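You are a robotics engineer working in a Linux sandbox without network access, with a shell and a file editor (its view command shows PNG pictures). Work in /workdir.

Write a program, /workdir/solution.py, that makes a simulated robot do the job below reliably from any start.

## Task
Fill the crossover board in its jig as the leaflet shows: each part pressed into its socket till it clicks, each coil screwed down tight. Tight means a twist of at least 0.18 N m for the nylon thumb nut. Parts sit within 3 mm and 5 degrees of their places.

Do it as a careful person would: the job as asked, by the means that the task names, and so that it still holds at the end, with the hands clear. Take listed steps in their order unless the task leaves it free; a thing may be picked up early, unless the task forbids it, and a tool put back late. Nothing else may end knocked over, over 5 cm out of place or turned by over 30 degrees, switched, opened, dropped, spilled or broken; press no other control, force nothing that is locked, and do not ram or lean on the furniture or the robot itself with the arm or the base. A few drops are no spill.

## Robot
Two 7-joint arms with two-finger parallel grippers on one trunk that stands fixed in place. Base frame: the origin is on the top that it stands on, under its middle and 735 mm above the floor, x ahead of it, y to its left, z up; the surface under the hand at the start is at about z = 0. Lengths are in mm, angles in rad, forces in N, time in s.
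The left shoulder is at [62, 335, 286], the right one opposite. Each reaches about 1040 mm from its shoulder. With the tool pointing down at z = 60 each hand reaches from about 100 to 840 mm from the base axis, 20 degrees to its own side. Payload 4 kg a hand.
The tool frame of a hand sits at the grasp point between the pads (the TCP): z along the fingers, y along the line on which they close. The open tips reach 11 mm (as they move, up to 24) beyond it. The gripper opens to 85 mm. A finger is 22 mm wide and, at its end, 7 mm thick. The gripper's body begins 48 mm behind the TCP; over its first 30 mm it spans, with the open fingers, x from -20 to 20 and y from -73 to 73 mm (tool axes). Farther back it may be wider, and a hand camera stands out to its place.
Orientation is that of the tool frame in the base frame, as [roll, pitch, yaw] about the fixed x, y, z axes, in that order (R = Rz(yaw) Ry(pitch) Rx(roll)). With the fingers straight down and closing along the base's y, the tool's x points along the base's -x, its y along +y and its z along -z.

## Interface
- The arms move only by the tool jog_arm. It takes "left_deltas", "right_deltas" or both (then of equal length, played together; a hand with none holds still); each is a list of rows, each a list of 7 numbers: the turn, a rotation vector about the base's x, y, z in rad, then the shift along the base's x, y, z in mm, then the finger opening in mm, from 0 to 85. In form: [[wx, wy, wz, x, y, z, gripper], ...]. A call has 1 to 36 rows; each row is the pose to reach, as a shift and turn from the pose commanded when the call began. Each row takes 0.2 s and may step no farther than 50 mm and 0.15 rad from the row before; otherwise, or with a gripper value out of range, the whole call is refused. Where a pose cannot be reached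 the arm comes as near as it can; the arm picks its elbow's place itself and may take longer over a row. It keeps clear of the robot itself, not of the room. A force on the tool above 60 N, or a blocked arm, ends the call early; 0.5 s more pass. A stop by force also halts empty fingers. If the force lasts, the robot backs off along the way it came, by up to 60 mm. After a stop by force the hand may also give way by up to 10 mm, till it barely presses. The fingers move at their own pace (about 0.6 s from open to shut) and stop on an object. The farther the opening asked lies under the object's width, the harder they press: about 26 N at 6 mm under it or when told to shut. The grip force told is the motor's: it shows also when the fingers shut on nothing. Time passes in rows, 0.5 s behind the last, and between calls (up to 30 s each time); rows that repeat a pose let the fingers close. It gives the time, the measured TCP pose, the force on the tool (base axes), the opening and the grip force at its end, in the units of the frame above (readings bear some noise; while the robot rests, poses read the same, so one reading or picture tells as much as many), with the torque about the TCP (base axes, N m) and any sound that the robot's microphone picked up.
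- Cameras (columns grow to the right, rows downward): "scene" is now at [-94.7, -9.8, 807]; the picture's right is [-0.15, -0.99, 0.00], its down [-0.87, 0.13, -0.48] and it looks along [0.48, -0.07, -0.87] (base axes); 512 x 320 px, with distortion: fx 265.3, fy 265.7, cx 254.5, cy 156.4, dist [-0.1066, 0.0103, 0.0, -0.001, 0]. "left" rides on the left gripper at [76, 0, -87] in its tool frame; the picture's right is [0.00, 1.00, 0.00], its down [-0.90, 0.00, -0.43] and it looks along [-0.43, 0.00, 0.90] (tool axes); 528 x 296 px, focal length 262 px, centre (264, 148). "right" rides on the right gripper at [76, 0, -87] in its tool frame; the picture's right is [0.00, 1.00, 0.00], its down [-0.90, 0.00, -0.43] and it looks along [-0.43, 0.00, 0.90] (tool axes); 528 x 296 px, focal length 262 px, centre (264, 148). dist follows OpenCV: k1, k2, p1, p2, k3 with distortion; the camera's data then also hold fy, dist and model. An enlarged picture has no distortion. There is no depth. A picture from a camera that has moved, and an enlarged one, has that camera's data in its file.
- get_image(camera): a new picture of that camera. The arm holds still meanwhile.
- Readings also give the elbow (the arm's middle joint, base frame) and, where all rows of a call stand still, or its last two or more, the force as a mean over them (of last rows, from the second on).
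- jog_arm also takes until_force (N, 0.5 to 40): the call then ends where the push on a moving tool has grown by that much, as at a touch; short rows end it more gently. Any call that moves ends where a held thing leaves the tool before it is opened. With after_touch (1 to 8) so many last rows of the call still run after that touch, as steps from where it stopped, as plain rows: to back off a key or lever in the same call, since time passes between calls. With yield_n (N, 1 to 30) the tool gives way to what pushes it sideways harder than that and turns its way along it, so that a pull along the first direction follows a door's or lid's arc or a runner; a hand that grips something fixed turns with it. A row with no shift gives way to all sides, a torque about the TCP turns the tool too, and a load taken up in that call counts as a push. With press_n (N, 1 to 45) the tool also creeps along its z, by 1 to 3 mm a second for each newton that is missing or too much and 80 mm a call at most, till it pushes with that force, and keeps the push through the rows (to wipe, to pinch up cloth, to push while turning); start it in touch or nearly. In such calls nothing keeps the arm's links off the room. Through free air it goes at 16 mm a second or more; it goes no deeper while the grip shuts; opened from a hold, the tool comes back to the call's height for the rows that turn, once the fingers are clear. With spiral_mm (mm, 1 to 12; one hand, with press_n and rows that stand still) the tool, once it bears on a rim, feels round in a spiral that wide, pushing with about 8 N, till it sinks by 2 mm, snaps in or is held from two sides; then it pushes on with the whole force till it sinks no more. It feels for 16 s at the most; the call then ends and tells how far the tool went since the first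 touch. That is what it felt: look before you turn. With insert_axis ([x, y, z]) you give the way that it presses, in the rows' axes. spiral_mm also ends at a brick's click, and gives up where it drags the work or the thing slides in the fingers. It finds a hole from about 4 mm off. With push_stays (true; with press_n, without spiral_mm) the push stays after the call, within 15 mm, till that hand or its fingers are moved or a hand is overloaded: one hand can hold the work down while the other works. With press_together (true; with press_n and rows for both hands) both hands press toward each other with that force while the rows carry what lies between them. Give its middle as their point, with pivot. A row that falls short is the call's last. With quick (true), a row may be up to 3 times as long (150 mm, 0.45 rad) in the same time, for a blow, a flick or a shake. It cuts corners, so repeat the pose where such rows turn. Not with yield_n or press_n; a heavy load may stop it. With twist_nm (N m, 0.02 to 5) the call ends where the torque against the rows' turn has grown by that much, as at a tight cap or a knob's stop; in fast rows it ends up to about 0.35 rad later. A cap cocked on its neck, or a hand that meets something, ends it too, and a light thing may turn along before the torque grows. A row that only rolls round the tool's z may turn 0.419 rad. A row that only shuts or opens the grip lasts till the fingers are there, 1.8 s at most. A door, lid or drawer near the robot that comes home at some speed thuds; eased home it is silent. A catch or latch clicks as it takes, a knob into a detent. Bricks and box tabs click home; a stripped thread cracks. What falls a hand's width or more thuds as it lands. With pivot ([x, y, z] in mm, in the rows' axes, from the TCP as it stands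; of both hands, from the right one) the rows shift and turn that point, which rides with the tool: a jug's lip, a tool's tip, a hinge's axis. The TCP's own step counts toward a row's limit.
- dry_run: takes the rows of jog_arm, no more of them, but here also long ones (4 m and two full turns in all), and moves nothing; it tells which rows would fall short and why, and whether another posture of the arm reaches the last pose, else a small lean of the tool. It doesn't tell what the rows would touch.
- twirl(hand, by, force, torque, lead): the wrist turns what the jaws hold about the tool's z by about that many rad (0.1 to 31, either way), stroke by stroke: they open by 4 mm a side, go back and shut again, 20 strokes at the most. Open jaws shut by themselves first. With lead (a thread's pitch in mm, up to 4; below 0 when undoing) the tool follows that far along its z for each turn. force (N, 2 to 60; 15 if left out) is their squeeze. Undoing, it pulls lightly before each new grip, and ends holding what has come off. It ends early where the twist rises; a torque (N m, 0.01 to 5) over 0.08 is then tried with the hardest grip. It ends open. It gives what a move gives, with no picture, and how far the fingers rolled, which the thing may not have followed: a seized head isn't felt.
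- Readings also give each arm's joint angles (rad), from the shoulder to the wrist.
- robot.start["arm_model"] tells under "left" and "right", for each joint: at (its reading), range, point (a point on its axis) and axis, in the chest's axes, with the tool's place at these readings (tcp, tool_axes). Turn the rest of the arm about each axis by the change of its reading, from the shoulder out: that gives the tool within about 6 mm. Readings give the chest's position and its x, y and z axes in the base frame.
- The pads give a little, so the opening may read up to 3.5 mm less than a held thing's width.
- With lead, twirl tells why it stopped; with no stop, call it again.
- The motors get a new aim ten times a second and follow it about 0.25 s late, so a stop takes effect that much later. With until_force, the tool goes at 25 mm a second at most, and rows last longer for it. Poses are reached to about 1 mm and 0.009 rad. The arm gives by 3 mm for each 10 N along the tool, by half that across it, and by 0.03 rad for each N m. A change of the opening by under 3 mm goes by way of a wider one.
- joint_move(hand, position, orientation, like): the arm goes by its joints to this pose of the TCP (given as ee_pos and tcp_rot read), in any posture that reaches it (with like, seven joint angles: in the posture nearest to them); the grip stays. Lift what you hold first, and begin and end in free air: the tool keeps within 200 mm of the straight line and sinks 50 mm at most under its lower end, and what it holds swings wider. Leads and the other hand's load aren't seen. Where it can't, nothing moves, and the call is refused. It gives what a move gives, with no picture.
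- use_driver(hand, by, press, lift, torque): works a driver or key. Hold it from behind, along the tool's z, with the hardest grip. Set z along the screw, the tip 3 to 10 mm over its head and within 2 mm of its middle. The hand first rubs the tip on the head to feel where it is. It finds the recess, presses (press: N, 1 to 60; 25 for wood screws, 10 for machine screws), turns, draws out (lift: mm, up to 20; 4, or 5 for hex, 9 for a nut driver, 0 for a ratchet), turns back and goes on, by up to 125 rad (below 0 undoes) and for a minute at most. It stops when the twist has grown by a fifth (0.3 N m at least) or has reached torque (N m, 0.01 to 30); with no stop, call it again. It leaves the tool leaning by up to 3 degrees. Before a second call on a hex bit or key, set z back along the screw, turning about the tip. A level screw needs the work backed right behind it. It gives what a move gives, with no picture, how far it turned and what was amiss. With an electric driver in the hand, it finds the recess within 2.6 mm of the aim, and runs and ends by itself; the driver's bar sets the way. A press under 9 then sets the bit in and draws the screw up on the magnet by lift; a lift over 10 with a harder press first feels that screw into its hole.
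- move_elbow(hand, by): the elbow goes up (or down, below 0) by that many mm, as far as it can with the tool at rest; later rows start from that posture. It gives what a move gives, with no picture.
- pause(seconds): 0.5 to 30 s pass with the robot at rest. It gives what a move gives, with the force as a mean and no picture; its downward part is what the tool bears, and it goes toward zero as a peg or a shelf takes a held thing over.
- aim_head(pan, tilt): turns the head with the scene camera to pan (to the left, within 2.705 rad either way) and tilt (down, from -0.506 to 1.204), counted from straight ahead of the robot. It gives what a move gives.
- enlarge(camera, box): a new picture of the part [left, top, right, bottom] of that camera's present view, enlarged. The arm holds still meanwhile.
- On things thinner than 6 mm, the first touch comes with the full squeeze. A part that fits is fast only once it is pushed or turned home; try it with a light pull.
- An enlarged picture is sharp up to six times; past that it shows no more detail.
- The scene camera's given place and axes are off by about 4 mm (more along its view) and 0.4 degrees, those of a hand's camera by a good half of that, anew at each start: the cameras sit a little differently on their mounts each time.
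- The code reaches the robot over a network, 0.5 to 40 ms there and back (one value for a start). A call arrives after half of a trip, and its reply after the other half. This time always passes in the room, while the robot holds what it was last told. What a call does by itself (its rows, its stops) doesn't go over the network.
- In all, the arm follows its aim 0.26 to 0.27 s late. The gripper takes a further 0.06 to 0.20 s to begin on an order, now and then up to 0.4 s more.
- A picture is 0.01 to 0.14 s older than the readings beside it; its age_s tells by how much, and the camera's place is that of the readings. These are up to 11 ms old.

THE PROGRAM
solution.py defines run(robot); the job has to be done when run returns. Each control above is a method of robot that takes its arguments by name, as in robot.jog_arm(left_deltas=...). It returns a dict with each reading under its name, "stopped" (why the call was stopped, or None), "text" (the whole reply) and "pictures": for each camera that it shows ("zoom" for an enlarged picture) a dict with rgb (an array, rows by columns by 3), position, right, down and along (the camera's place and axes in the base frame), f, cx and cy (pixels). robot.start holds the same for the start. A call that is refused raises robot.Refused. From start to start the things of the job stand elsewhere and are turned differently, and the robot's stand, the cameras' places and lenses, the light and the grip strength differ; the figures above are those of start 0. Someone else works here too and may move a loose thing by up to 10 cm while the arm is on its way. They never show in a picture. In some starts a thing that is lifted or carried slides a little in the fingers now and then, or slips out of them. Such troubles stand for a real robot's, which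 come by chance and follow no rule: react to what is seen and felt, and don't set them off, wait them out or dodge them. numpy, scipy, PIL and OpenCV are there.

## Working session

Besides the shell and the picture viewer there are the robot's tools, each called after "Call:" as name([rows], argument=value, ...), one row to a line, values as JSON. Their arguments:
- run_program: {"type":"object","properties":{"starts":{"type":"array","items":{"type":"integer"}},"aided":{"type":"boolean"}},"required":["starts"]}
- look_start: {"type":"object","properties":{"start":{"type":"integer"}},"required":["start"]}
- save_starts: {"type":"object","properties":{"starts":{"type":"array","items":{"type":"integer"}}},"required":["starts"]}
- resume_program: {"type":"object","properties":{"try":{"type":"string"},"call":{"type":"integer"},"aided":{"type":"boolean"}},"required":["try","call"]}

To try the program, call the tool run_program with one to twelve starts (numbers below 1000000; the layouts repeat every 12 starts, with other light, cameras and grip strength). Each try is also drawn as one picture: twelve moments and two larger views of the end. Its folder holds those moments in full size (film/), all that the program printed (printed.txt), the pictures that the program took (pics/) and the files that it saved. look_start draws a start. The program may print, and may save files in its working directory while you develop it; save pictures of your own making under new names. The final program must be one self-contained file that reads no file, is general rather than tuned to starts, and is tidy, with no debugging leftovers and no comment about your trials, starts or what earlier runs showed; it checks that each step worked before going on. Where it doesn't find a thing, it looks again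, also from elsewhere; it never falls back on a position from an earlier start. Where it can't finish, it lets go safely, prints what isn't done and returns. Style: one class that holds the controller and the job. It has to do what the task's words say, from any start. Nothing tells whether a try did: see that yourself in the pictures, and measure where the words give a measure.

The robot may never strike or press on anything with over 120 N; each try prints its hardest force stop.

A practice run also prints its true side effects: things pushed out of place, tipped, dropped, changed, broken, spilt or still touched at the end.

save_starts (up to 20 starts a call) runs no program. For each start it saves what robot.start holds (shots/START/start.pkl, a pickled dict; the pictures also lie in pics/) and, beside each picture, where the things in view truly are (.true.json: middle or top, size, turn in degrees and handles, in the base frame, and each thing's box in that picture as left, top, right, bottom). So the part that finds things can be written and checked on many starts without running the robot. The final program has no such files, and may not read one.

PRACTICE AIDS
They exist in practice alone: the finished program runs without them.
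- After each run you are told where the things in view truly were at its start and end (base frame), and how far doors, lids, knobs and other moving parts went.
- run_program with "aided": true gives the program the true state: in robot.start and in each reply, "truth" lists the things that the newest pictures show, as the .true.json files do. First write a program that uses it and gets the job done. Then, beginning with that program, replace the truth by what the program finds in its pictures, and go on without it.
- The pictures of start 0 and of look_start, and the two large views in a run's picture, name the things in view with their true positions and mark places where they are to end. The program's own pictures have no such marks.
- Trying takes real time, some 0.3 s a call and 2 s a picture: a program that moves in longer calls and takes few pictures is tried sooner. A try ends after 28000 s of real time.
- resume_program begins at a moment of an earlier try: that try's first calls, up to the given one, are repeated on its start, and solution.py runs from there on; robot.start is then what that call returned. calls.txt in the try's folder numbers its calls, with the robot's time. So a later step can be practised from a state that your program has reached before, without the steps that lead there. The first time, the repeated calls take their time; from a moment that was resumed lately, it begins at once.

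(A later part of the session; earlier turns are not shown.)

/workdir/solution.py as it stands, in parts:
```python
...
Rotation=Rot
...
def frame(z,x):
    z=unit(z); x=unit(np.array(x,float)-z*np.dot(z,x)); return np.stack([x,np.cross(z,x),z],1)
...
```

View /workdir/my/a.png

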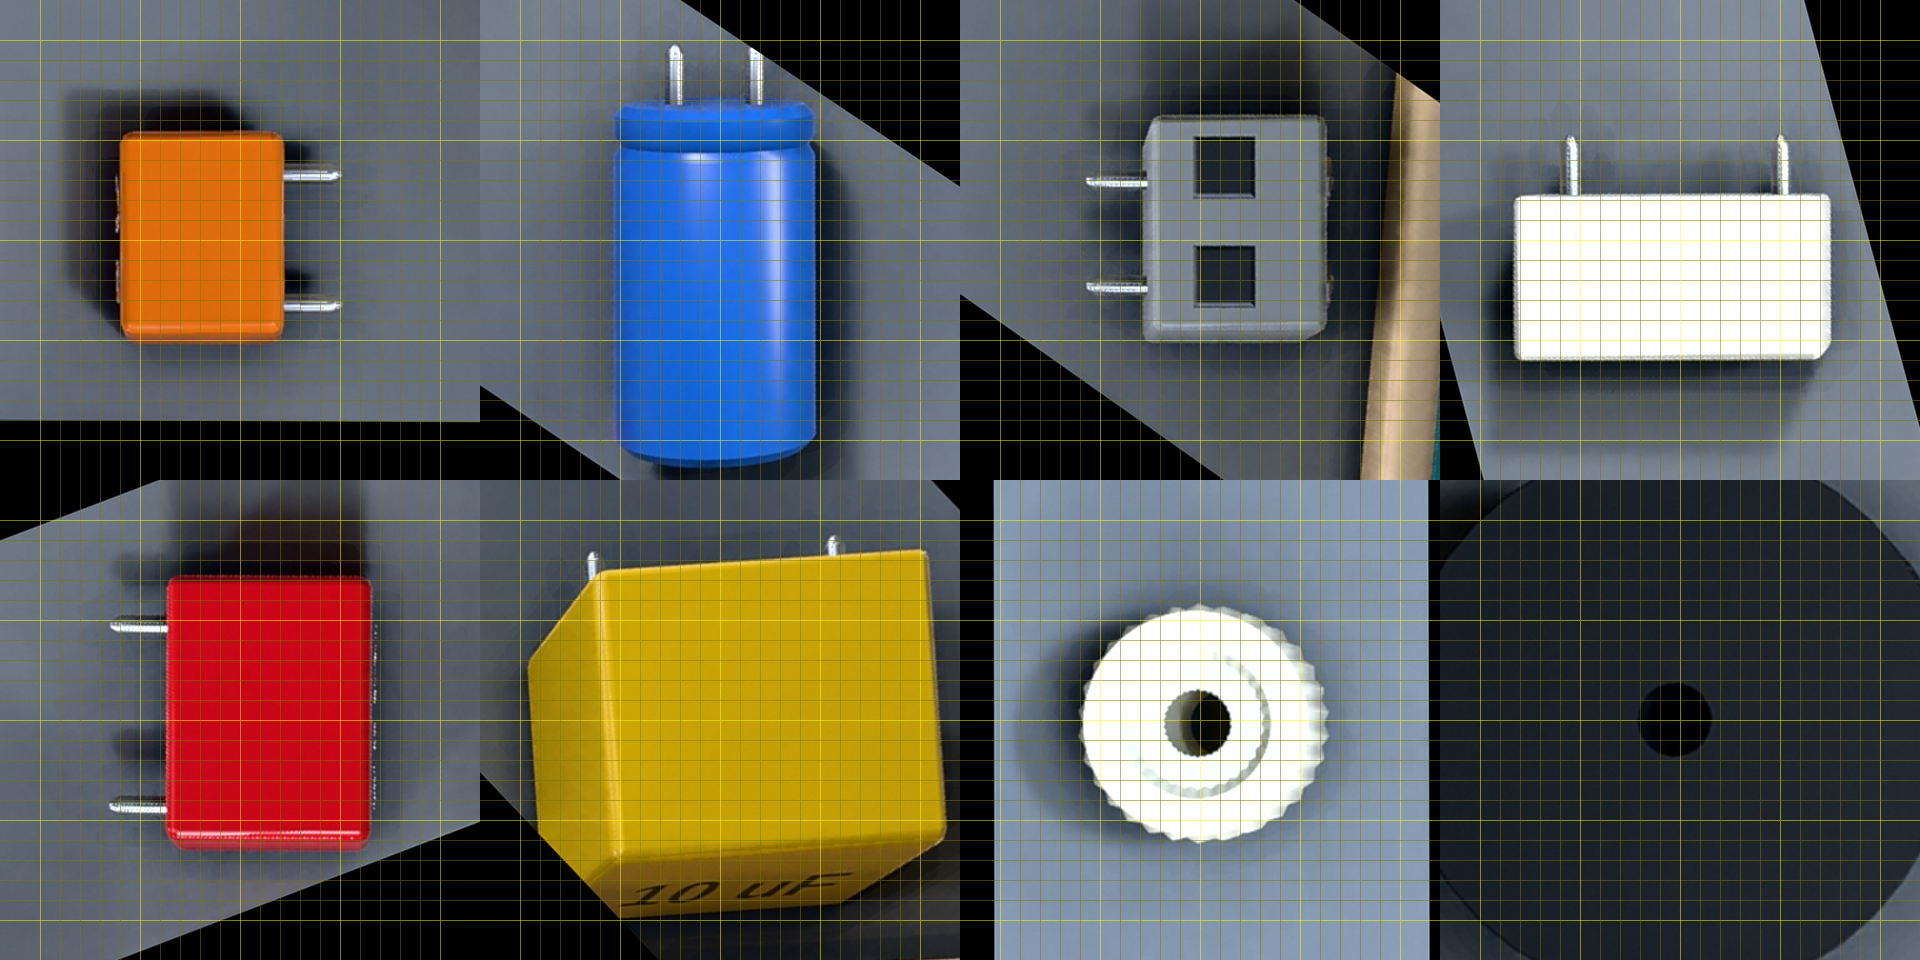

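```bash
cd /workdir; mkdir -p src
cat > src/00_head.py <<'EOF'
"""Fill the crossover board: coils onto their studs, thumb nuts tight, then the plug-in parts.

The plug-in parts lie on their sides. One hand picks a part up, the other takes it over by its top
end, and presses it into its socket. Things are measured by fitting their edges in enlarged pictures
of the hand cameras, which are first calibrated on the rings of the sockets.

Lengths are in mm and poses are 4 x 4 matrices. A part's frame sits in the middle of its body, with
x along its row of pins and z from the pins to its top. The board's frame sits on top of its middle
socket, with x toward the studs.
"""
from functools import lru_cache
from itertools import product
from types import SimpleNamespace as Record

import cv2
import numpy as np
from scipy.optimize import least_squares
from scipy.spatial.transform import Rotation

HANDS = ("left", "right")
DEG = np.pi / 180
X, Y, Z = np.eye(3)


def kind_of_part(colour, size, pitch=0.0, bore=0.0, is_round=False, keyed=False):
    return Record(colour=colour, half=np.array(size) / 2, pitch=pitch, bore=bore, is_round=is_round, keyed=keyed)


KINDS = {
    "large coil": kind_of_part("coil", (55, 55, 24), bore=7.4, is_round=True),
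    "medium coil": kind_of_part("coil", (45, 45, 20), bore=7.4, is_round=True),
    "small coil": kind_of_part("coil", (35, 35, 17), bore=7.4, is_round=True),
    "thumb nut": kind_of_part("white", (23.6, 23.6, 14), bore=6.6, is_round=True),
    "resistor": kind_of_part("white", (30, 11, 16), pitch=21),
    "red capacitor": kind_of_part("red", (26, 11, 20), pitch=18),
    "yellow capacitor": kind_of_part("yellow", (32, 18, 28), pitch=24),
    "blue capacitor": kind_of_part("blue", (20, 20, 34), pitch=8, is_round=True),
    "fuse": kind_of_part("orange", (20, 9, 16), pitch=13),
    "grey terminal block": kind_of_part("grey", (21, 14, 17), pitch=10.5, keyed=True),
    "green terminal block": kind_of_part("green", (21, 14, 17), pitch=10.5, keyed=True),
}
PIN_LENGTH = 6.0

# The leaflet: each stud's coil and place, and in their order the parts with their sockets (x, y, turn).
# A terminal block has its wire holes on its +y face, which the turn brings to the board's front.
STUDS = (("large coil", 57, 88), ("medium coil", 57, 0), ("small coil", 57, -85))
SOCKETS = (
    ("resistor", 0, 76, 0), ("resistor", 0, 0, 0), ("resistor", 0, -38, 0),
    ("red capacitor", -48, 66, 90), ("red capacitor", -48, -66, 90),
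    ("yellow capacitor", 0, 38, 0), ("yellow capacitor", 0, -76, 0),
    ("blue capacitor", 0, 114, 0), ("blue capacitor", 0, -114, 0),
    ("fuse", -48, 22, 90),
    ("green terminal block", -48, 110, 90), ("grey terminal block", -48, -22, 90), ("grey terminal block", -48, -110, 90),
)
SOCKET_HEIGHT = 7.0
SOCKET_LEVEL = 20.7
STUD_EXCESS = 10.0

EOF
cat > src/10_geometry.py <<'EOF'

# ---------------------------------------------------------------- poses and solids

def unit(v):
    v = np.asarray(v, float)
    return v / np.maximum(np.linalg.norm(v, axis=-1, keepdims=True), 1e-9)


def turn(axis, angle):
    """Rotation matrices about the coordinate axis 0, 1 or 2, for an angle or an array of angles."""
    c, s = np.cos(angle), np.sin(angle)
    i, j = (axis + 1) % 3, (axis + 2) % 3
    R = np.zeros(np.shape(angle) + (3, 3))
    R[..., axis, axis] = 1
    R[..., i, i], R[..., j, j], R[..., j, i], R[..., i, j] = c, c, s, -s
    return R


def spin(vector):
    return Rotation.from_rotvec(vector).as_matrix()


def spin_of(R):
    return Rotation.from_matrix(R).as_rotvec()


def axes(z, x):
    """The rotation with this z axis whose x axis is nearest to the given one."""
    z = unit(z)
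    y = unit(np.cross(z, x))
    return np.stack([np.cross(y, z), y, z + 0 * y], -1)


def pose(p=(0, 0, 0), R=np.eye(3)):
    p, R = np.asarray(p, float), np.asarray(R, float)
    T = np.zeros(np.broadcast_shapes(p.shape[:-1], R.shape[:-2]) + (4, 4))
    T[..., :3, :3], T[..., :3, 3], T[..., 3, 3] = R, p, 1
    return T


def inverse(T):
    return np.linalg.inv(T)


def placed(T, points):
    """Points (n, 3) given in the frame or frames T, in the outer frame."""
    return np.asarray(points, float) @ np.swapaxes(T[..., :3, :3], -1, -2) + T[..., None, :3, 3]


def shifted(T, by):
    return pose(T[..., :3, 3] + by, T[..., :3, :3])


def gap(A, B):
    """Distance and angle between two poses."""
    return np.linalg.norm(A[:3, 3] - B[:3, 3]), np.linalg.norm(spin_of(A[:3, :3] @ B[:3, :3].T))


def solid(T, half, is_round=False):
    """A box, or a cylinder about its z axis."""
    return Record(T=T, half=np.asarray(half, float), is_round=is_round)


def block(x, y, z, T=np.eye(4), is_round=False):
    """The solid between these limits in the frame T."""
    limits = np.sort([x, y, z], axis=1)
    return solid(T @ pose(limits.mean(1)), (limits[:, 1] - limits[:, 0]) / 2, is_round)


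def moved(T, solids):
    return [solid(T @ s.T, s.half, s.is_round) for s in solids]


def distance_to(solids, points):
    """Signed distance from points (.., 3) to the nearest of the solids."""
    nearest = np.full(points.shape[:-1], np.inf)
    for s in solids:
        local = np.abs((points - s.T[:3, 3]) @ s.T[:3, :3])
        out = local - s.half
        if s.is_round:
            out[..., 0], out[..., 1] = np.hypot(local[..., 0], local[..., 1]) - s.half[0], -s.half[0]
        inside = np.minimum(np.maximum(np.maximum(out[..., 0], out[..., 1]), out[..., 2]), 0)
        out = np.maximum(out, 0)
        nearest = np.minimum(nearest, np.sqrt(np.einsum("...i,...i", out, out)) + inside)
    return nearest


def skin(s, spacing):
    """Points on a solid's surface."""
    ticks = [np.linspace(-h, h, int(np.ceil(2 * h / spacing)) + 1) for h in s.half]
    grid = np.stack(np.meshgrid(*ticks), -1).reshape(-1, 3)
    grid = grid[np.isclose(np.abs(grid), s.half).any(1)]
    if s.is_round:
        grid[:, :2] = unit(grid[:, :2]) * np.abs(grid[:, :2]).max(1, keepdims=True)
    return placed(s.T, grid)


def hidden(solids, points, eye, swell=0.0):
    """Whether one of the solids stands between the eye and each point."""
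    result = np.zeros(points.shape[:-1], bool)
    for s in solids:
        start = (points - s.T[:3, 3]) @ s.T[:3, :3]
        way = (eye - points) @ s.T[:3, :3] + 1e-9
        ends = (-(s.half + swell) - start) / way, (s.half + swell - start) / way
        enter, leave = np.minimum(*ends), np.maximum(*ends)
        if s.is_round:
            a, b = (way[..., :2] ** 2).sum(-1), (way * start)[..., :2].sum(-1)
            root = np.sqrt(np.maximum(b * b - a * ((start[..., :2] ** 2).sum(-1) - (s.half[0] + swell) ** 2), 0))
            enter[..., 0], leave[..., 0] = (-b - root) / a, (-b + root) / a
        result |= np.maximum(enter.max(-1), 0) < np.minimum(leave.min(-1), 1)
    return result


def part_solids(name, T=np.eye(4)):
    """A part's body, and a slab round its pins."""
    kind = KINDS[name]
    solids = [solid(T, kind.half, kind.is_round)]
    if kind.pitch:
        w, foot = kind.pitch / 2 + 0.7, -kind.half[2]
        solids.append(block((-w, w), (-0.7, 0.7), (foot - PIN_LENGTH, foot), T))
    return solids


def tip_reach(opening):
    """How far the finger tips stand beyond the TCP."""
    return np.sqrt(57.5 ** 2 - (opening / 2 - 5.5) ** 2) - 33.3


def finger_solids(opening):
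    tip, solids = tip_reach(opening), []
    for x, inner, outer, back, front in ((11, 0, 7, 37.5, 0), (7.5, 7, 13.2, 40, 6.5), (12, 0, 31, 57, 38)):
        solids += [block((-x, x), side * (opening / 2 + np.array([inner, outer])), (tip - back, tip - front))
                   for side in (1, -1)]
    return solids


def hand_solids(opening):
    """The gripper with its cameras and the wrist, in the tool frame."""
    span = max(66, opening / 2 + 31)
    return finger_solids(opening) + [
        block((-20, 20), (-span, span), (-100, min(-48, tip_reach(opening) - 57))),
        block((-20, 20), (opening / 2 - 6, span), (-60, tip_reach(opening) - 55)),
        block((-20, 20), (6 - opening / 2, -span), (-60, tip_reach(opening) - 55)),
        block((-38, 38), (-38, 38), (-275, -100), is_round=True),
        block((-53, -30), (-17, 17), (-123, -82)),
        block((64, 100), (-14, 14), (-117, -81)),
        block((35, 70), (-6, 6), (-127, -103)),
        block((35, 80), (-46, 46), (-170, -131)),
    ]


@lru_cache(maxsize=None)
def hand_skin(opening):
    """Points on the fingers, and points on the rest of the hand."""
    solids = hand_solids(opening)
    return (np.vstack([skin(s, 5.5) for s in solids[:2]] + [skin(s, 8) for s in solids[2:4]]),
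            np.vstack([skin(s, 14) for s in solids[4:6]] + [skin(s, 24) for s in solids[6:]]))

EOF
cat > src/20_fit.py <<'EOF'

# ---------------------------------------------------------------- fitting shapes to pictures

EDGE, TUBE, PIN, MARK = range(4)


def project(view, points):
    local = (points - view.T[:3, 3]) @ view.T[:3, :3]
    return view.centre + view.f * local[..., :2] / np.maximum(local[..., 2:], 1)


def on_level(view, pixels, z):
    """Where the rays through these pixels meet the height z."""
    flat = (np.asarray(pixels, float) - view.centre) / view.f
    ray = np.concatenate([flat, np.ones_like(flat[..., :1])], -1) @ view.T[:3, :3].T
    return view.T[:3, 3] + ray * (z - view.T[2, 3]) / np.minimum(ray[..., 2:], -1e-3)


def in_picture(view, pixels, border=2):
    return ((pixels >= border) & (pixels < np.array(view.rgb.shape[1::-1]) - 1 - border)).all(-1)


def sample(image, pixels):
    """The image's values at a two-dimensional array of pixels."""
    return cv2.remap(image, pixels.astype(np.float32), None, cv2.INTER_LINEAR, borderMode=cv2.BORDER_REPLICATE)


@lru_cache(maxsize=None)
def edges_of(name):
    """Points along a part's edges: place, direction, the two faces' normals, rounding and sort."""
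    kind, rows = KINDS[name], []
    half, bevel = kind.half, 0.3 if kind.bore else 0.8

    def along(length):
        return np.linspace(1.5 - length, length - 1.5, max(4, int(length * 0.7)))

    if kind.is_round:
        for angle, end in product(np.arange(36) * 10 * DEG, (1, -1)):
            out, way = turn(2, angle) @ X, turn(2, angle) @ Y
            rows.append((out * (half[0] - bevel) + end * Z * (half[2] - bevel), way, out, end * Z, bevel, EDGE))
            if kind.bore and round(angle / DEG) % 20 == 0:
                rows.append((out * kind.bore / 2 + end * Z * half[2], way, end * Z, end * Z, 0, MARK))
        if kind.colour != "coil":
            rows += [(z * Z, side * Z, 0 * Z, 0 * Z, half[0], TUBE) for z in along(half[2]) for side in (1, -1)]
    else:
        for i, a, b in product(range(3), (1, -1), (1, -1)):
            way, n1, n2 = np.roll(np.eye(3), -i, 0) * [[1], [a], [b]]
            rows += [((n1 + n2) * (half - bevel) + way * t, way, n1, n2, bevel, EDGE) for t in along(half[i])]
    if kind.pitch:
        rows += [(side * kind.pitch / 2 * X - (half[2] + d) * Z, Z, 0 * Z, 0 * Z, 0, PIN)
                 for side in (1, -1) for d in np.linspace(1.2, 5.2, 6)]
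    if kind.keyed:
        for x, (out, way), side, t in product((5.4, -5.4), ((X, Z), (Z, X)), (3, -3), (1.4, -1.4)):
            rows.append((np.array([x, half[1], -0.5]) + side * out + t * way, way, Y, Y, 0, MARK))
    point, way, n1, n2, radius, sort = map(np.array, zip(*rows))
    return Record(point=point, way=way, n1=n1, n2=n2, radius=radius, sort=sort)


def outline(name, T, view, blinds=()):
    """A part's edges at one or many poses: places, pixels, outward normals in the picture and weights."""
    e, kind = edges_of(name), KINDS[name]
    R = T[..., :3, :3]
    eye = (view.T[:3, 3] - T[..., None, :3, 3]) @ R
    sight = unit(eye - e.point)
    facing = (sight * e.n1).sum(-1), (sight * e.n2).sum(-1)
    front, back = np.maximum(*facing), np.minimum(*facing)
    out = unit(np.cross(e.way, sight))
    out *= np.where((out * (e.n1 + e.n2)).sum(-1) < 0, -1, 1)[..., None]
    crease = (back > 0) & (e.sort == EDGE)
    local = e.point + e.radius[:, None] * np.where(crease[..., None], unit(e.n1 + e.n2), out)
    weight = np.where(crease, 0.4 * np.clip(back * 8, 0, 1), front > 0)
    weight = np.where(e.sort == MARK, np.clip(front * 4 - 0.8, 0, 1), weight)
    steep = np.abs((sight * e.way).sum(-1)) > 0.95
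    weight = np.where((e.sort == TUBE) | (e.sort == PIN), ~steep, weight)
    pins = e.sort == PIN
    weight[..., pins] *= ~hidden(part_solids(name)[:1], local[..., pins, :], eye, 0.6)
    points = placed(T, local) if T.ndim == 2 else local @ np.swapaxes(R, -1, -2) + T[:, None, :3, 3]
    pixels = project(view, points)
    way = project(view, points + e.way @ np.swapaxes(R, -1, -2)) - pixels
    normal = unit(way[..., ::-1] * [1, -1])
    outward = project(view, points + out @ np.swapaxes(R, -1, -2)) - pixels
    normal *= np.where((normal * outward).sum(-1) < 0, -1, 1)[..., None]
    weight *= in_picture(view, pixels) & ~hidden(blinds, points, view.T[:3, 3], 0.7)
    rim = ((e.sort == EDGE) & ~crease) | (e.sort == TUBE)
    return Record(points=points, pixels=pixels, normal=normal, weight=weight, rim=rim, pins=pins, kind=kind)


def edge_tensor(view):
    """The colour gradient's structure tensor, in units of the picture's faint edges."""
    if view.tensor is None:
        image = cv2.GaussianBlur(np.sqrt(view.rgb.astype(np.float32) + 6), (0, 0), 0.9)
        gx, gy = cv2.Sobel(image, cv2.CV_32F, 1, 0) / 8, cv2.Sobel(image, cv2.CV_32F, 0, 1) / 8
        tensor = np.dstack([(gx * gx).sum(-1), (gx * gy).sum(-1), (gy * gy).sum(-1)])
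        grain = np.sqrt(np.median(tensor[..., 0] + tensor[..., 2]))
        view.tensor = tensor / max(0.16, 3 * grain) ** 2
    return view.tensor


def edge_strength(tensor, normal):
    """How strong an edge with this normal is."""
    c, s = normal[..., 0], normal[..., 1]
    across = tensor[..., 0] * c * c + 2 * tensor[..., 1] * c * s + tensor[..., 2] * s * s
    along = tensor[..., 0] + tensor[..., 2] - across
    return np.maximum(np.sqrt(np.maximum(across, 0)) - 0.8 * np.sqrt(np.maximum(along, 0)), 0)


def pixels_per_mm(view, point):
    return view.f / max((point - view.T[:3, 3]) @ view.T[:3, 2], 1)


def rough_fits(name, views, poses, shifts, slack, count):
    """The best of these poses, each at the best of the shifts, by edges within the slack and by colour."""
    centre, total = poses[:, :3, 3].mean(0), 0
    bins = turn(2, np.arange(12) * 15 * DEG)[:, :2, 0]
    for view in views:
        scale = pixels_per_mm(view, centre)
        size = 2 * int(slack * scale) + 1
        strength = [edge_strength(edge_tensor(view), normal).astype(np.float32) for normal in bins]
        maps = [cv2.blur(cv2.dilate(s / (s + 1), np.ones((size, size))), (size, size)) - 0.4 for s in strength]
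        colour = colour_map(view, KINDS[name].colour)
        maps = np.pad(np.array(maps + [0.5 * (colour - 0.5)], np.float32), ((0, 0), (1, 1), (1, 1)))
        _, height, width = maps.shape
        move = np.rint(project(view, centre + shifts) - project(view, centre)).astype(np.int32)
        scores = []
        for some in np.array_split(poses, 1 + len(poses) * len(shifts) // 12000):
            o = outline(name, some, view, view.blinds if len(poses) < 200 else ())
            order = np.argsort(-o.weight, 1, kind="stable")[:, :(o.weight > 0).sum(1).max():1 + (len(poses) > 500)]
            pixels, normal = (np.take_along_axis(a, order[..., None], 1) for a in (o.pixels, o.normal))
            weight, rim = (np.take_along_axis(a, order, 1) for a in (o.weight, o.rim))
            layer = np.rint(np.arctan2(normal[..., 1], normal[..., 0]) / (15 * DEG)).astype(np.int32) % 12
            score = 0
            for at, layers, weights in ((pixels, layer, weight),
                                        ((pixels - normal * (slack + 1) * scale)[:, ::2], 12, (weight * rim)[:, ::2] * 2)):
                at = np.rint(at).astype(np.int32) + 1
                u = np.clip(at[..., 0, None] + move[:, 0], 0, width - 1)
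                v = np.clip(at[..., 1, None] + move[:, 1], 0, height - 1)
                found = maps.ravel()[(np.asarray(layers)[..., None] * height + v) * width + u]
                score = score + (weights[:, None].astype(np.float32) @ found)[:, 0]
            scores.append(score)
        total = total + np.vstack(scores)
    best, fits = total.argmax(1), []
    for k in np.argsort(-total.max(1)):
        T = shifted(poses[k], shifts[best[k]])
        if all(gap(T, other)[0] > 2 * slack or gap(T, other)[1] > 14 * DEG for other in fits):
            fits.append(T)
        if len(fits) == count:
            break
    return fits


def fine_fit(name, views, T, prior, reaches=(2.5, 2, 1.5, 1.2, 0.9, 0.6, 0.5, 0.4)):
    """Pull a pose onto the edges in the views. The prior is a pose and a 6 x 6 stiffness (shift, turn)."""
    home, stiffness = prior
    for reach in reaches:
        A = stiffness + np.diag([0.1] * 3 + [10] * 3)
        b = stiffness @ np.r_[home[:3, 3] - T[:3, 3], spin_of(home[:3, :3] @ T[:3, :3].T)]
        for view in views:
            o, scale = outline(name, T, view, view.blinds), pixels_per_mm(view, T[:3, 3])
            use = o.weight > 0
            if use.sum() < 4:
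                continue
            span = np.where(o.pins[use], max(reach, 1.5), max(reach, 1.5 / scale))[:, None]
            steps = span * np.linspace(-1, 1, 41)
            normal = o.normal[use, None]
            strength = edge_strength(sample(edge_tensor(view), o.pixels[use, None] + normal * steps[..., None] * scale), normal)
            peaks = (strength[:, 1:-1] >= strength[:, :-2]) & (strength[:, 1:-1] > strength[:, 2:])
            merit = peaks * np.sqrt(strength[:, 1:-1]) * (1 - 0.7 * (steps / span)[:, 1:-1] ** 2)
            k, rows = merit.argmax(1) + 1, np.arange(len(steps))
            blurred = np.minimum(strength, 3)
            offset = np.where(o.pins[use], (blurred * steps).sum(1) / (blurred.sum(1) + 1e-6), steps[rows, k])
            found = np.where(o.pins[use], strength.max(1), strength[rows, k] * (merit.max(1) > 0))
            weight = o.weight[use] * found / (found + 1) / (1 + (offset / (0.5 * span[:, 0])) ** 2) / 0.3 ** 2
            points = o.points[use]
            way = np.stack([((project(view, points + d) - o.pixels[use]) * normal[:, 0]).sum(-1) for d in np.eye(3)], -1)
            J = np.hstack([way, np.cross(points - T[:3, 3], way)]) / scale
            A, b = A + J.T @ (J * weight[:, None]), b + J.T @ (weight * offset)
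        step = np.linalg.solve(A, b)
        T = pose(T[:3, 3] + step[:3], spin(step[3:]) @ T[:3, :3])
    return T


def judge(name, views, T):
    """How well a pose explains the views: a score to compare poses, and shares that edges and colour bear out."""
    score, rims, colours, pins = 0, [], [], []
    for view in views:
        o, scale = outline(name, T, view, view.blinds), pixels_per_mm(view, T[:3, 3])
        normal = o.normal[:, None]
        steps = np.where(o.pins, 0.9, 0.3)[:, None, None] * np.linspace(-1, 1, 7)[:, None] * scale
        strength = edge_strength(sample(edge_tensor(view), o.pixels[:, None] + normal * steps), normal).max(1)
        strength = strength / (strength + 1)
        colour = sample(colour_map(view, o.kind.colour), o.pixels[:, None] + normal * scale * np.array([[-1.2], [1.5]]))
        score += o.weight @ (strength - 0.35 + 0.4 * o.rim * (colour[:, 0] - colour[:, 1] - 0.3))
        seen = o.weight > 0
        rims += list(strength[seen & o.rim])
        colours += list(colour[seen & o.rim, 0])
        pins += list(strength[seen & o.pins])
    share = [np.sum(v) / max(len(v), least) for v, least in ((rims, 10), (colours, 10), (pins, 1))]
    return Record(T=T, score=score, edges=share[0], colour=share[1], pins=share[2], pins_seen=len(pins))


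def stiffness_of(R, shift, angle):
    """Stiffness for a prior with these spreads (mm, degrees) along and about the axes R."""
    K = np.zeros((6, 6))
    K[:3, :3] = R / np.square(shift) @ R.T
    K[3:, 3:] = R / np.square(np.multiply(angle, DEG)) @ R.T
    return K

EOF
cat > src/25_colour.py <<'EOF'

HUES = {"red": (345, 10), "orange": (10, 36), "yellow": (38, 66), "green": (95, 158), "blue": (200, 250)}


def colour_map(view, colour):
    """Where a picture has a kind's colour, from 0 to 1."""
    if colour not in view.colours:
        rgb = cv2.GaussianBlur(view.rgb.astype(np.float32) / 255, (0, 0), 0.8)
        hue, saturation, value = cv2.split(cv2.cvtColor(rgb, cv2.COLOR_RGB2HSV))
        if colour in HUES:
            low, high = HUES[colour]
            result = ((hue - low) % 360 < (high - low) % 360) & (saturation > 0.5) & (value > 0.1)
        elif colour == "white":
            result = (saturation < 0.25) & (value > 1.35 * np.median(value))
        else:
            result = np.full(value.shape, 0.5)
        view.colours[colour] = result.astype(np.float32)
    return view.colours[colour]

EOF
cat > off.py <<'EOF'
import pickle,glob,time,json
for f in sorted(glob.glob('/workdir/src/*.py')): exec(compile(open(f).read(),f,'exec'))
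np.set_printoptions(precision=2,suppress=True,linewidth=200)
def draw(name,T,v,im=None,col=(0,255,0)):
    im=v.rgb[:,:,::-1].copy() if im is None else im; o=outline(name,T,v,v.blinds)
    for p,w in zip(o.pixels,o.weight):
        if w>0: cv2.circle(im,(int(round(p[0]*8)),int(round(p[1]*8))),10,col if w>.5 else (0,200,255),-1,cv2.LINE_AA,3)
    return im
def tile(ims,cols,scale=1,out='/workdir/my/a.png'):
    h,w=ims[0].shape[:2]; ims=[cv2.resize(i,(int(w*scale),int(h*scale)),interpolation=cv2.INTER_AREA) for i in ims]
    while len(ims)%cols: ims.append(ims[0]*0)
    cv2.imwrite(out,np.vstack([np.hstack(ims[i:i+cols]) for i in range(0,len(ims),cols)]))
def label(im,t): cv2.putText(im,t,(3,16),0,.55,(0,0,0),3); cv2.putText(im,t,(3,16),0,.55,(0,255,255),1); return im
EOF
cat > t.py <<'EOF'
exec(open('off.py').read())
XC=pickle.load(open('my/cal0.pkl','rb'))
E={e['name']:e for e in pickle.load(open('runs/006_start0/log.pkl','rb'))}
def view(n,h):
    e=E[n]; s=e['state']; d=XC[6+6*(h=='left'):][:6]; c=e['pic']
    T=pose(s[h+'_ee_pos'],Rotation.from_euler('xyz',s[h+'_tcp_rot']).as_matrix())
    return Record(rgb=c['rgb'],f=c['f'],centre=np.array([c['cx'],c['cy']]),T=T@pose(d[:3]+[76,0,-87],axes([-.4321,0,.9018],Y)@spin(d[3:]/1000)),tensor=None,colours={},blinds=moved(T,finger_solids(85)))
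ims=[]
for n,k,h,P in [('fuse','fuse','left',[190,-187,5]),('blue','blue capacitor','left',[144,-213,10]),('yel','yellow capacitor','left',[189,143,9]),('grey','grey terminal block','left',[221,-105,7]),('res','resistor','left',[155,-81,6]),('red','red capacitor','left',[456,193,6]),('coil','large coil','left',[388,143,12]),('nut','thumb nut','right',[404,-621,7]),('green','green terminal block','right',[424,-450,7])]:
    V=[view(n+'0',h),view(n+'1',h)]; kd=KINDS[k]; t=time.time()
    if kd.bore: Rs=np.eye(3)[None]
    else: Rs=np.concatenate([turn(2,np.arange(0,360,6)*DEG)@turn(0,s*90*DEG) for s in ((1,-1) if kd.keyed else (1,))])
    g=np.arange(-8,8.1,1.3); sh=np.array([[a,b,0] for a in g for b in g])
    fits=rough_fits(k,V,pose([P[0],P[1],kd.half[2 if kd.bore else 1]],Rs),sh,.8,4); t1=time.time()
    J=sorted([judge(k,V,fine_fit(k,V,T,(T,stiffness_of(np.eye(3),(5,5,5),(20,20,20))))) for T in fits],key=lambda j:-j.score)
    j=J[0]; print(n,round(t1-t,2),round(time.time()-t1,2),np.array([x.score for x in J]),np.array([j.edges,j.colour,j.pins]),j.T[:3,3],j.T[2,:3]/DEG,j.T[:3,2])
    ims+=[draw(k,j.T,v) for v in V]
tile(ims,4,.85)
EOF
python3 t.py
```

```text
fuse 0.13 0.05 [69.95 64.22 56.35 52.46] [0.89 0.98 0.94] [ 186.92 -185.06    4.86] [ 0.22 57.05 -5.26] [-0.8   0.59 -0.09]
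blue 0.09 0.05 [91.8  85.26 76.7  49.19] [0.76 0.97 0.93] [ 144.86 -209.96   10.12] [-2.38 57.24 -0.55] [ 0.14  0.99 -0.01]
yel 0.09 0.05 [84.64 81.85 33.17 32.29] [0.93 1.   0.  ] [191.66 143.11   9.21] [ 0.41 57.28 -1.3 ] [ 1.    0.01 -0.02]
grey 0.1 0.05 [52.81 37.41 27.08 25.23] [0.84 0.5  0.94] [ 223.7  -104.1     6.88] [-0.74 57.18  3.58] [0.99 0.09 0.06]
res 0.08 0.05 [67.72 66.94 53.57 37.94] [0.85 0.71 0.93] [153.14 -78.65   5.86] [ 0.61 56.99 -5.83] [-0.61  0.79 -0.1 ]
red 0.09 0.05 [74.26 60.25 25.06 14.53] [0.88 0.94 0.95] [459.07 193.3    5.91] [ 0.45 57.28  1.09] [ 1.   -0.03  0.02]
coil 0.06 0.01 [47.58] [0.8 0.5 0. ] [388.38 143.22  12.79] [-0.34 -0.7  57.29] [0.01 0.01 1.  ]
nut 0.06 0.01 [75.05] [0.85 0.63 0.  ] [ 403.59 -620.48    6.33] [ 0.52  3.14 57.21] [ 0.02 -0.05  1.  ]
green 0.1 0.05 [72.2  57.22 50.07 47.71] [0.82 0.87 0.93] [ 423.98 -447.36    6.88] [ 0.33 57.21  3.08] [-0.01  1.    0.05]
```

View /workdir/my/a.png

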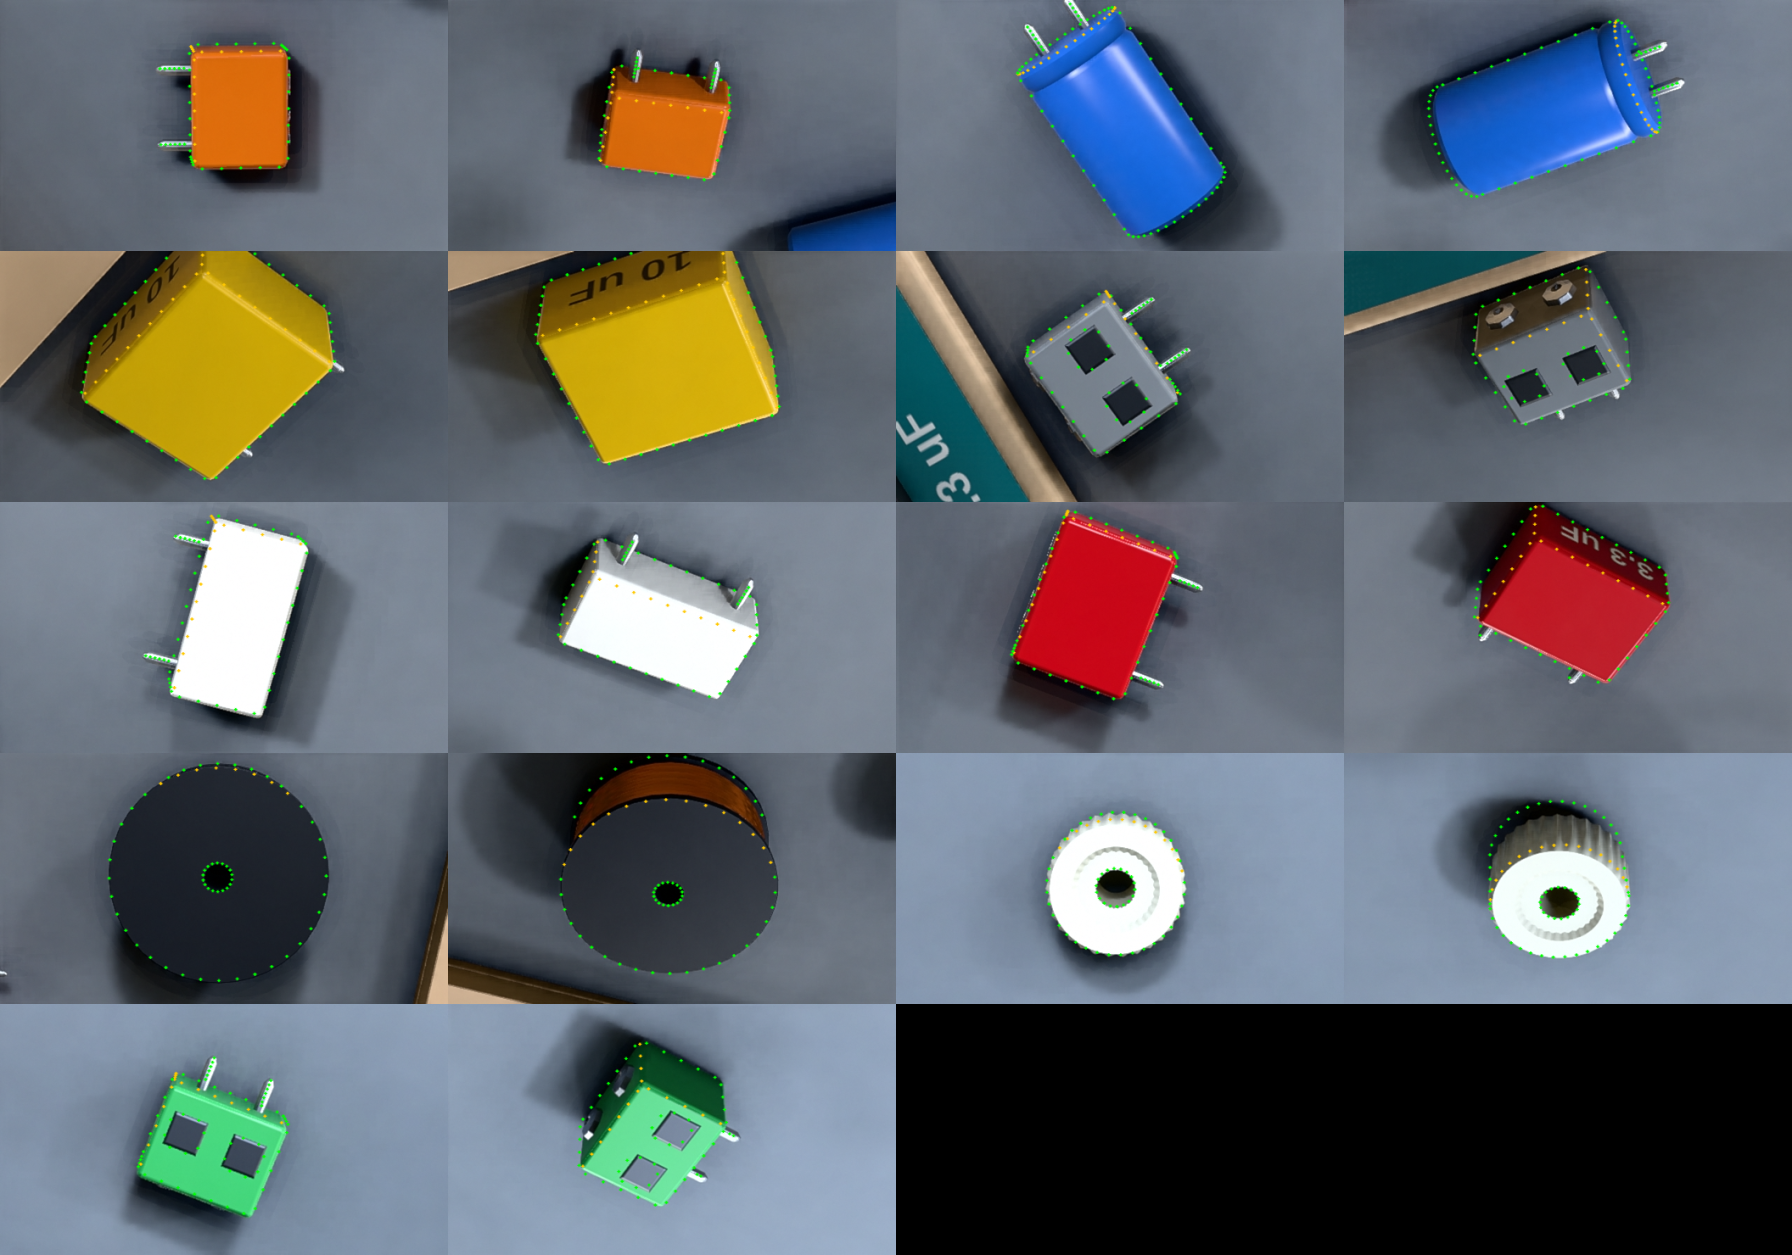

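```bash
cd /workdir; cat >> off.py <<'EOF'
def big(name,T,v,size=440,mm=26):
    c=project(v,T[:3,3]); s=size/(2*mm*pixels_per_mm(v,T[:3,3])); M=np.array([[s,0,size/2-s*c[0]],[0,s,size/2-s*c[1]]])
    w=Record(**vars(v)); w.rgb=cv2.warpAffine(v.rgb,M,(size,size),flags=cv2.INTER_CUBIC); w.f=v.f*s; w.centre=v.centre*s+M[:,2]
    return draw(name,T,w)
EOF
python3 - <<'EOF'
s=open('/workdir/t.py').read()
s=s.replace("ims+=[draw(k,j.T,v) for v in V]","""if n in('fuse','res','nut'):
        T=j.T.copy()
        if n!='nut': T[:3,:3]=axes(T[:3,2]*[1,1,0],T[:3,0]*[1,1,0])
        else: T[:3,:3]=np.eye(3)
        T[2,3]=kd.half[2 if kd.bore else 1]
        T=fine_fit(k,V,T,(T,stiffness_of(np.eye(3),(5,5,.01),(.01,.01,20))),(.7,.5,.4)); print(judge(k,V,T).score)
        ims+=[big(k,t,v,mm=19) for t in (j.T,T) for v in V]""").replace("tile(ims,4,.85)","tile(ims,4,1)")
open('/workdir/t2.py','w').write(s)
EOF
python3 t2.py | grep -v '\['
```

```text
69.42766128070426
74.35839347352564
72.21553498052934
```

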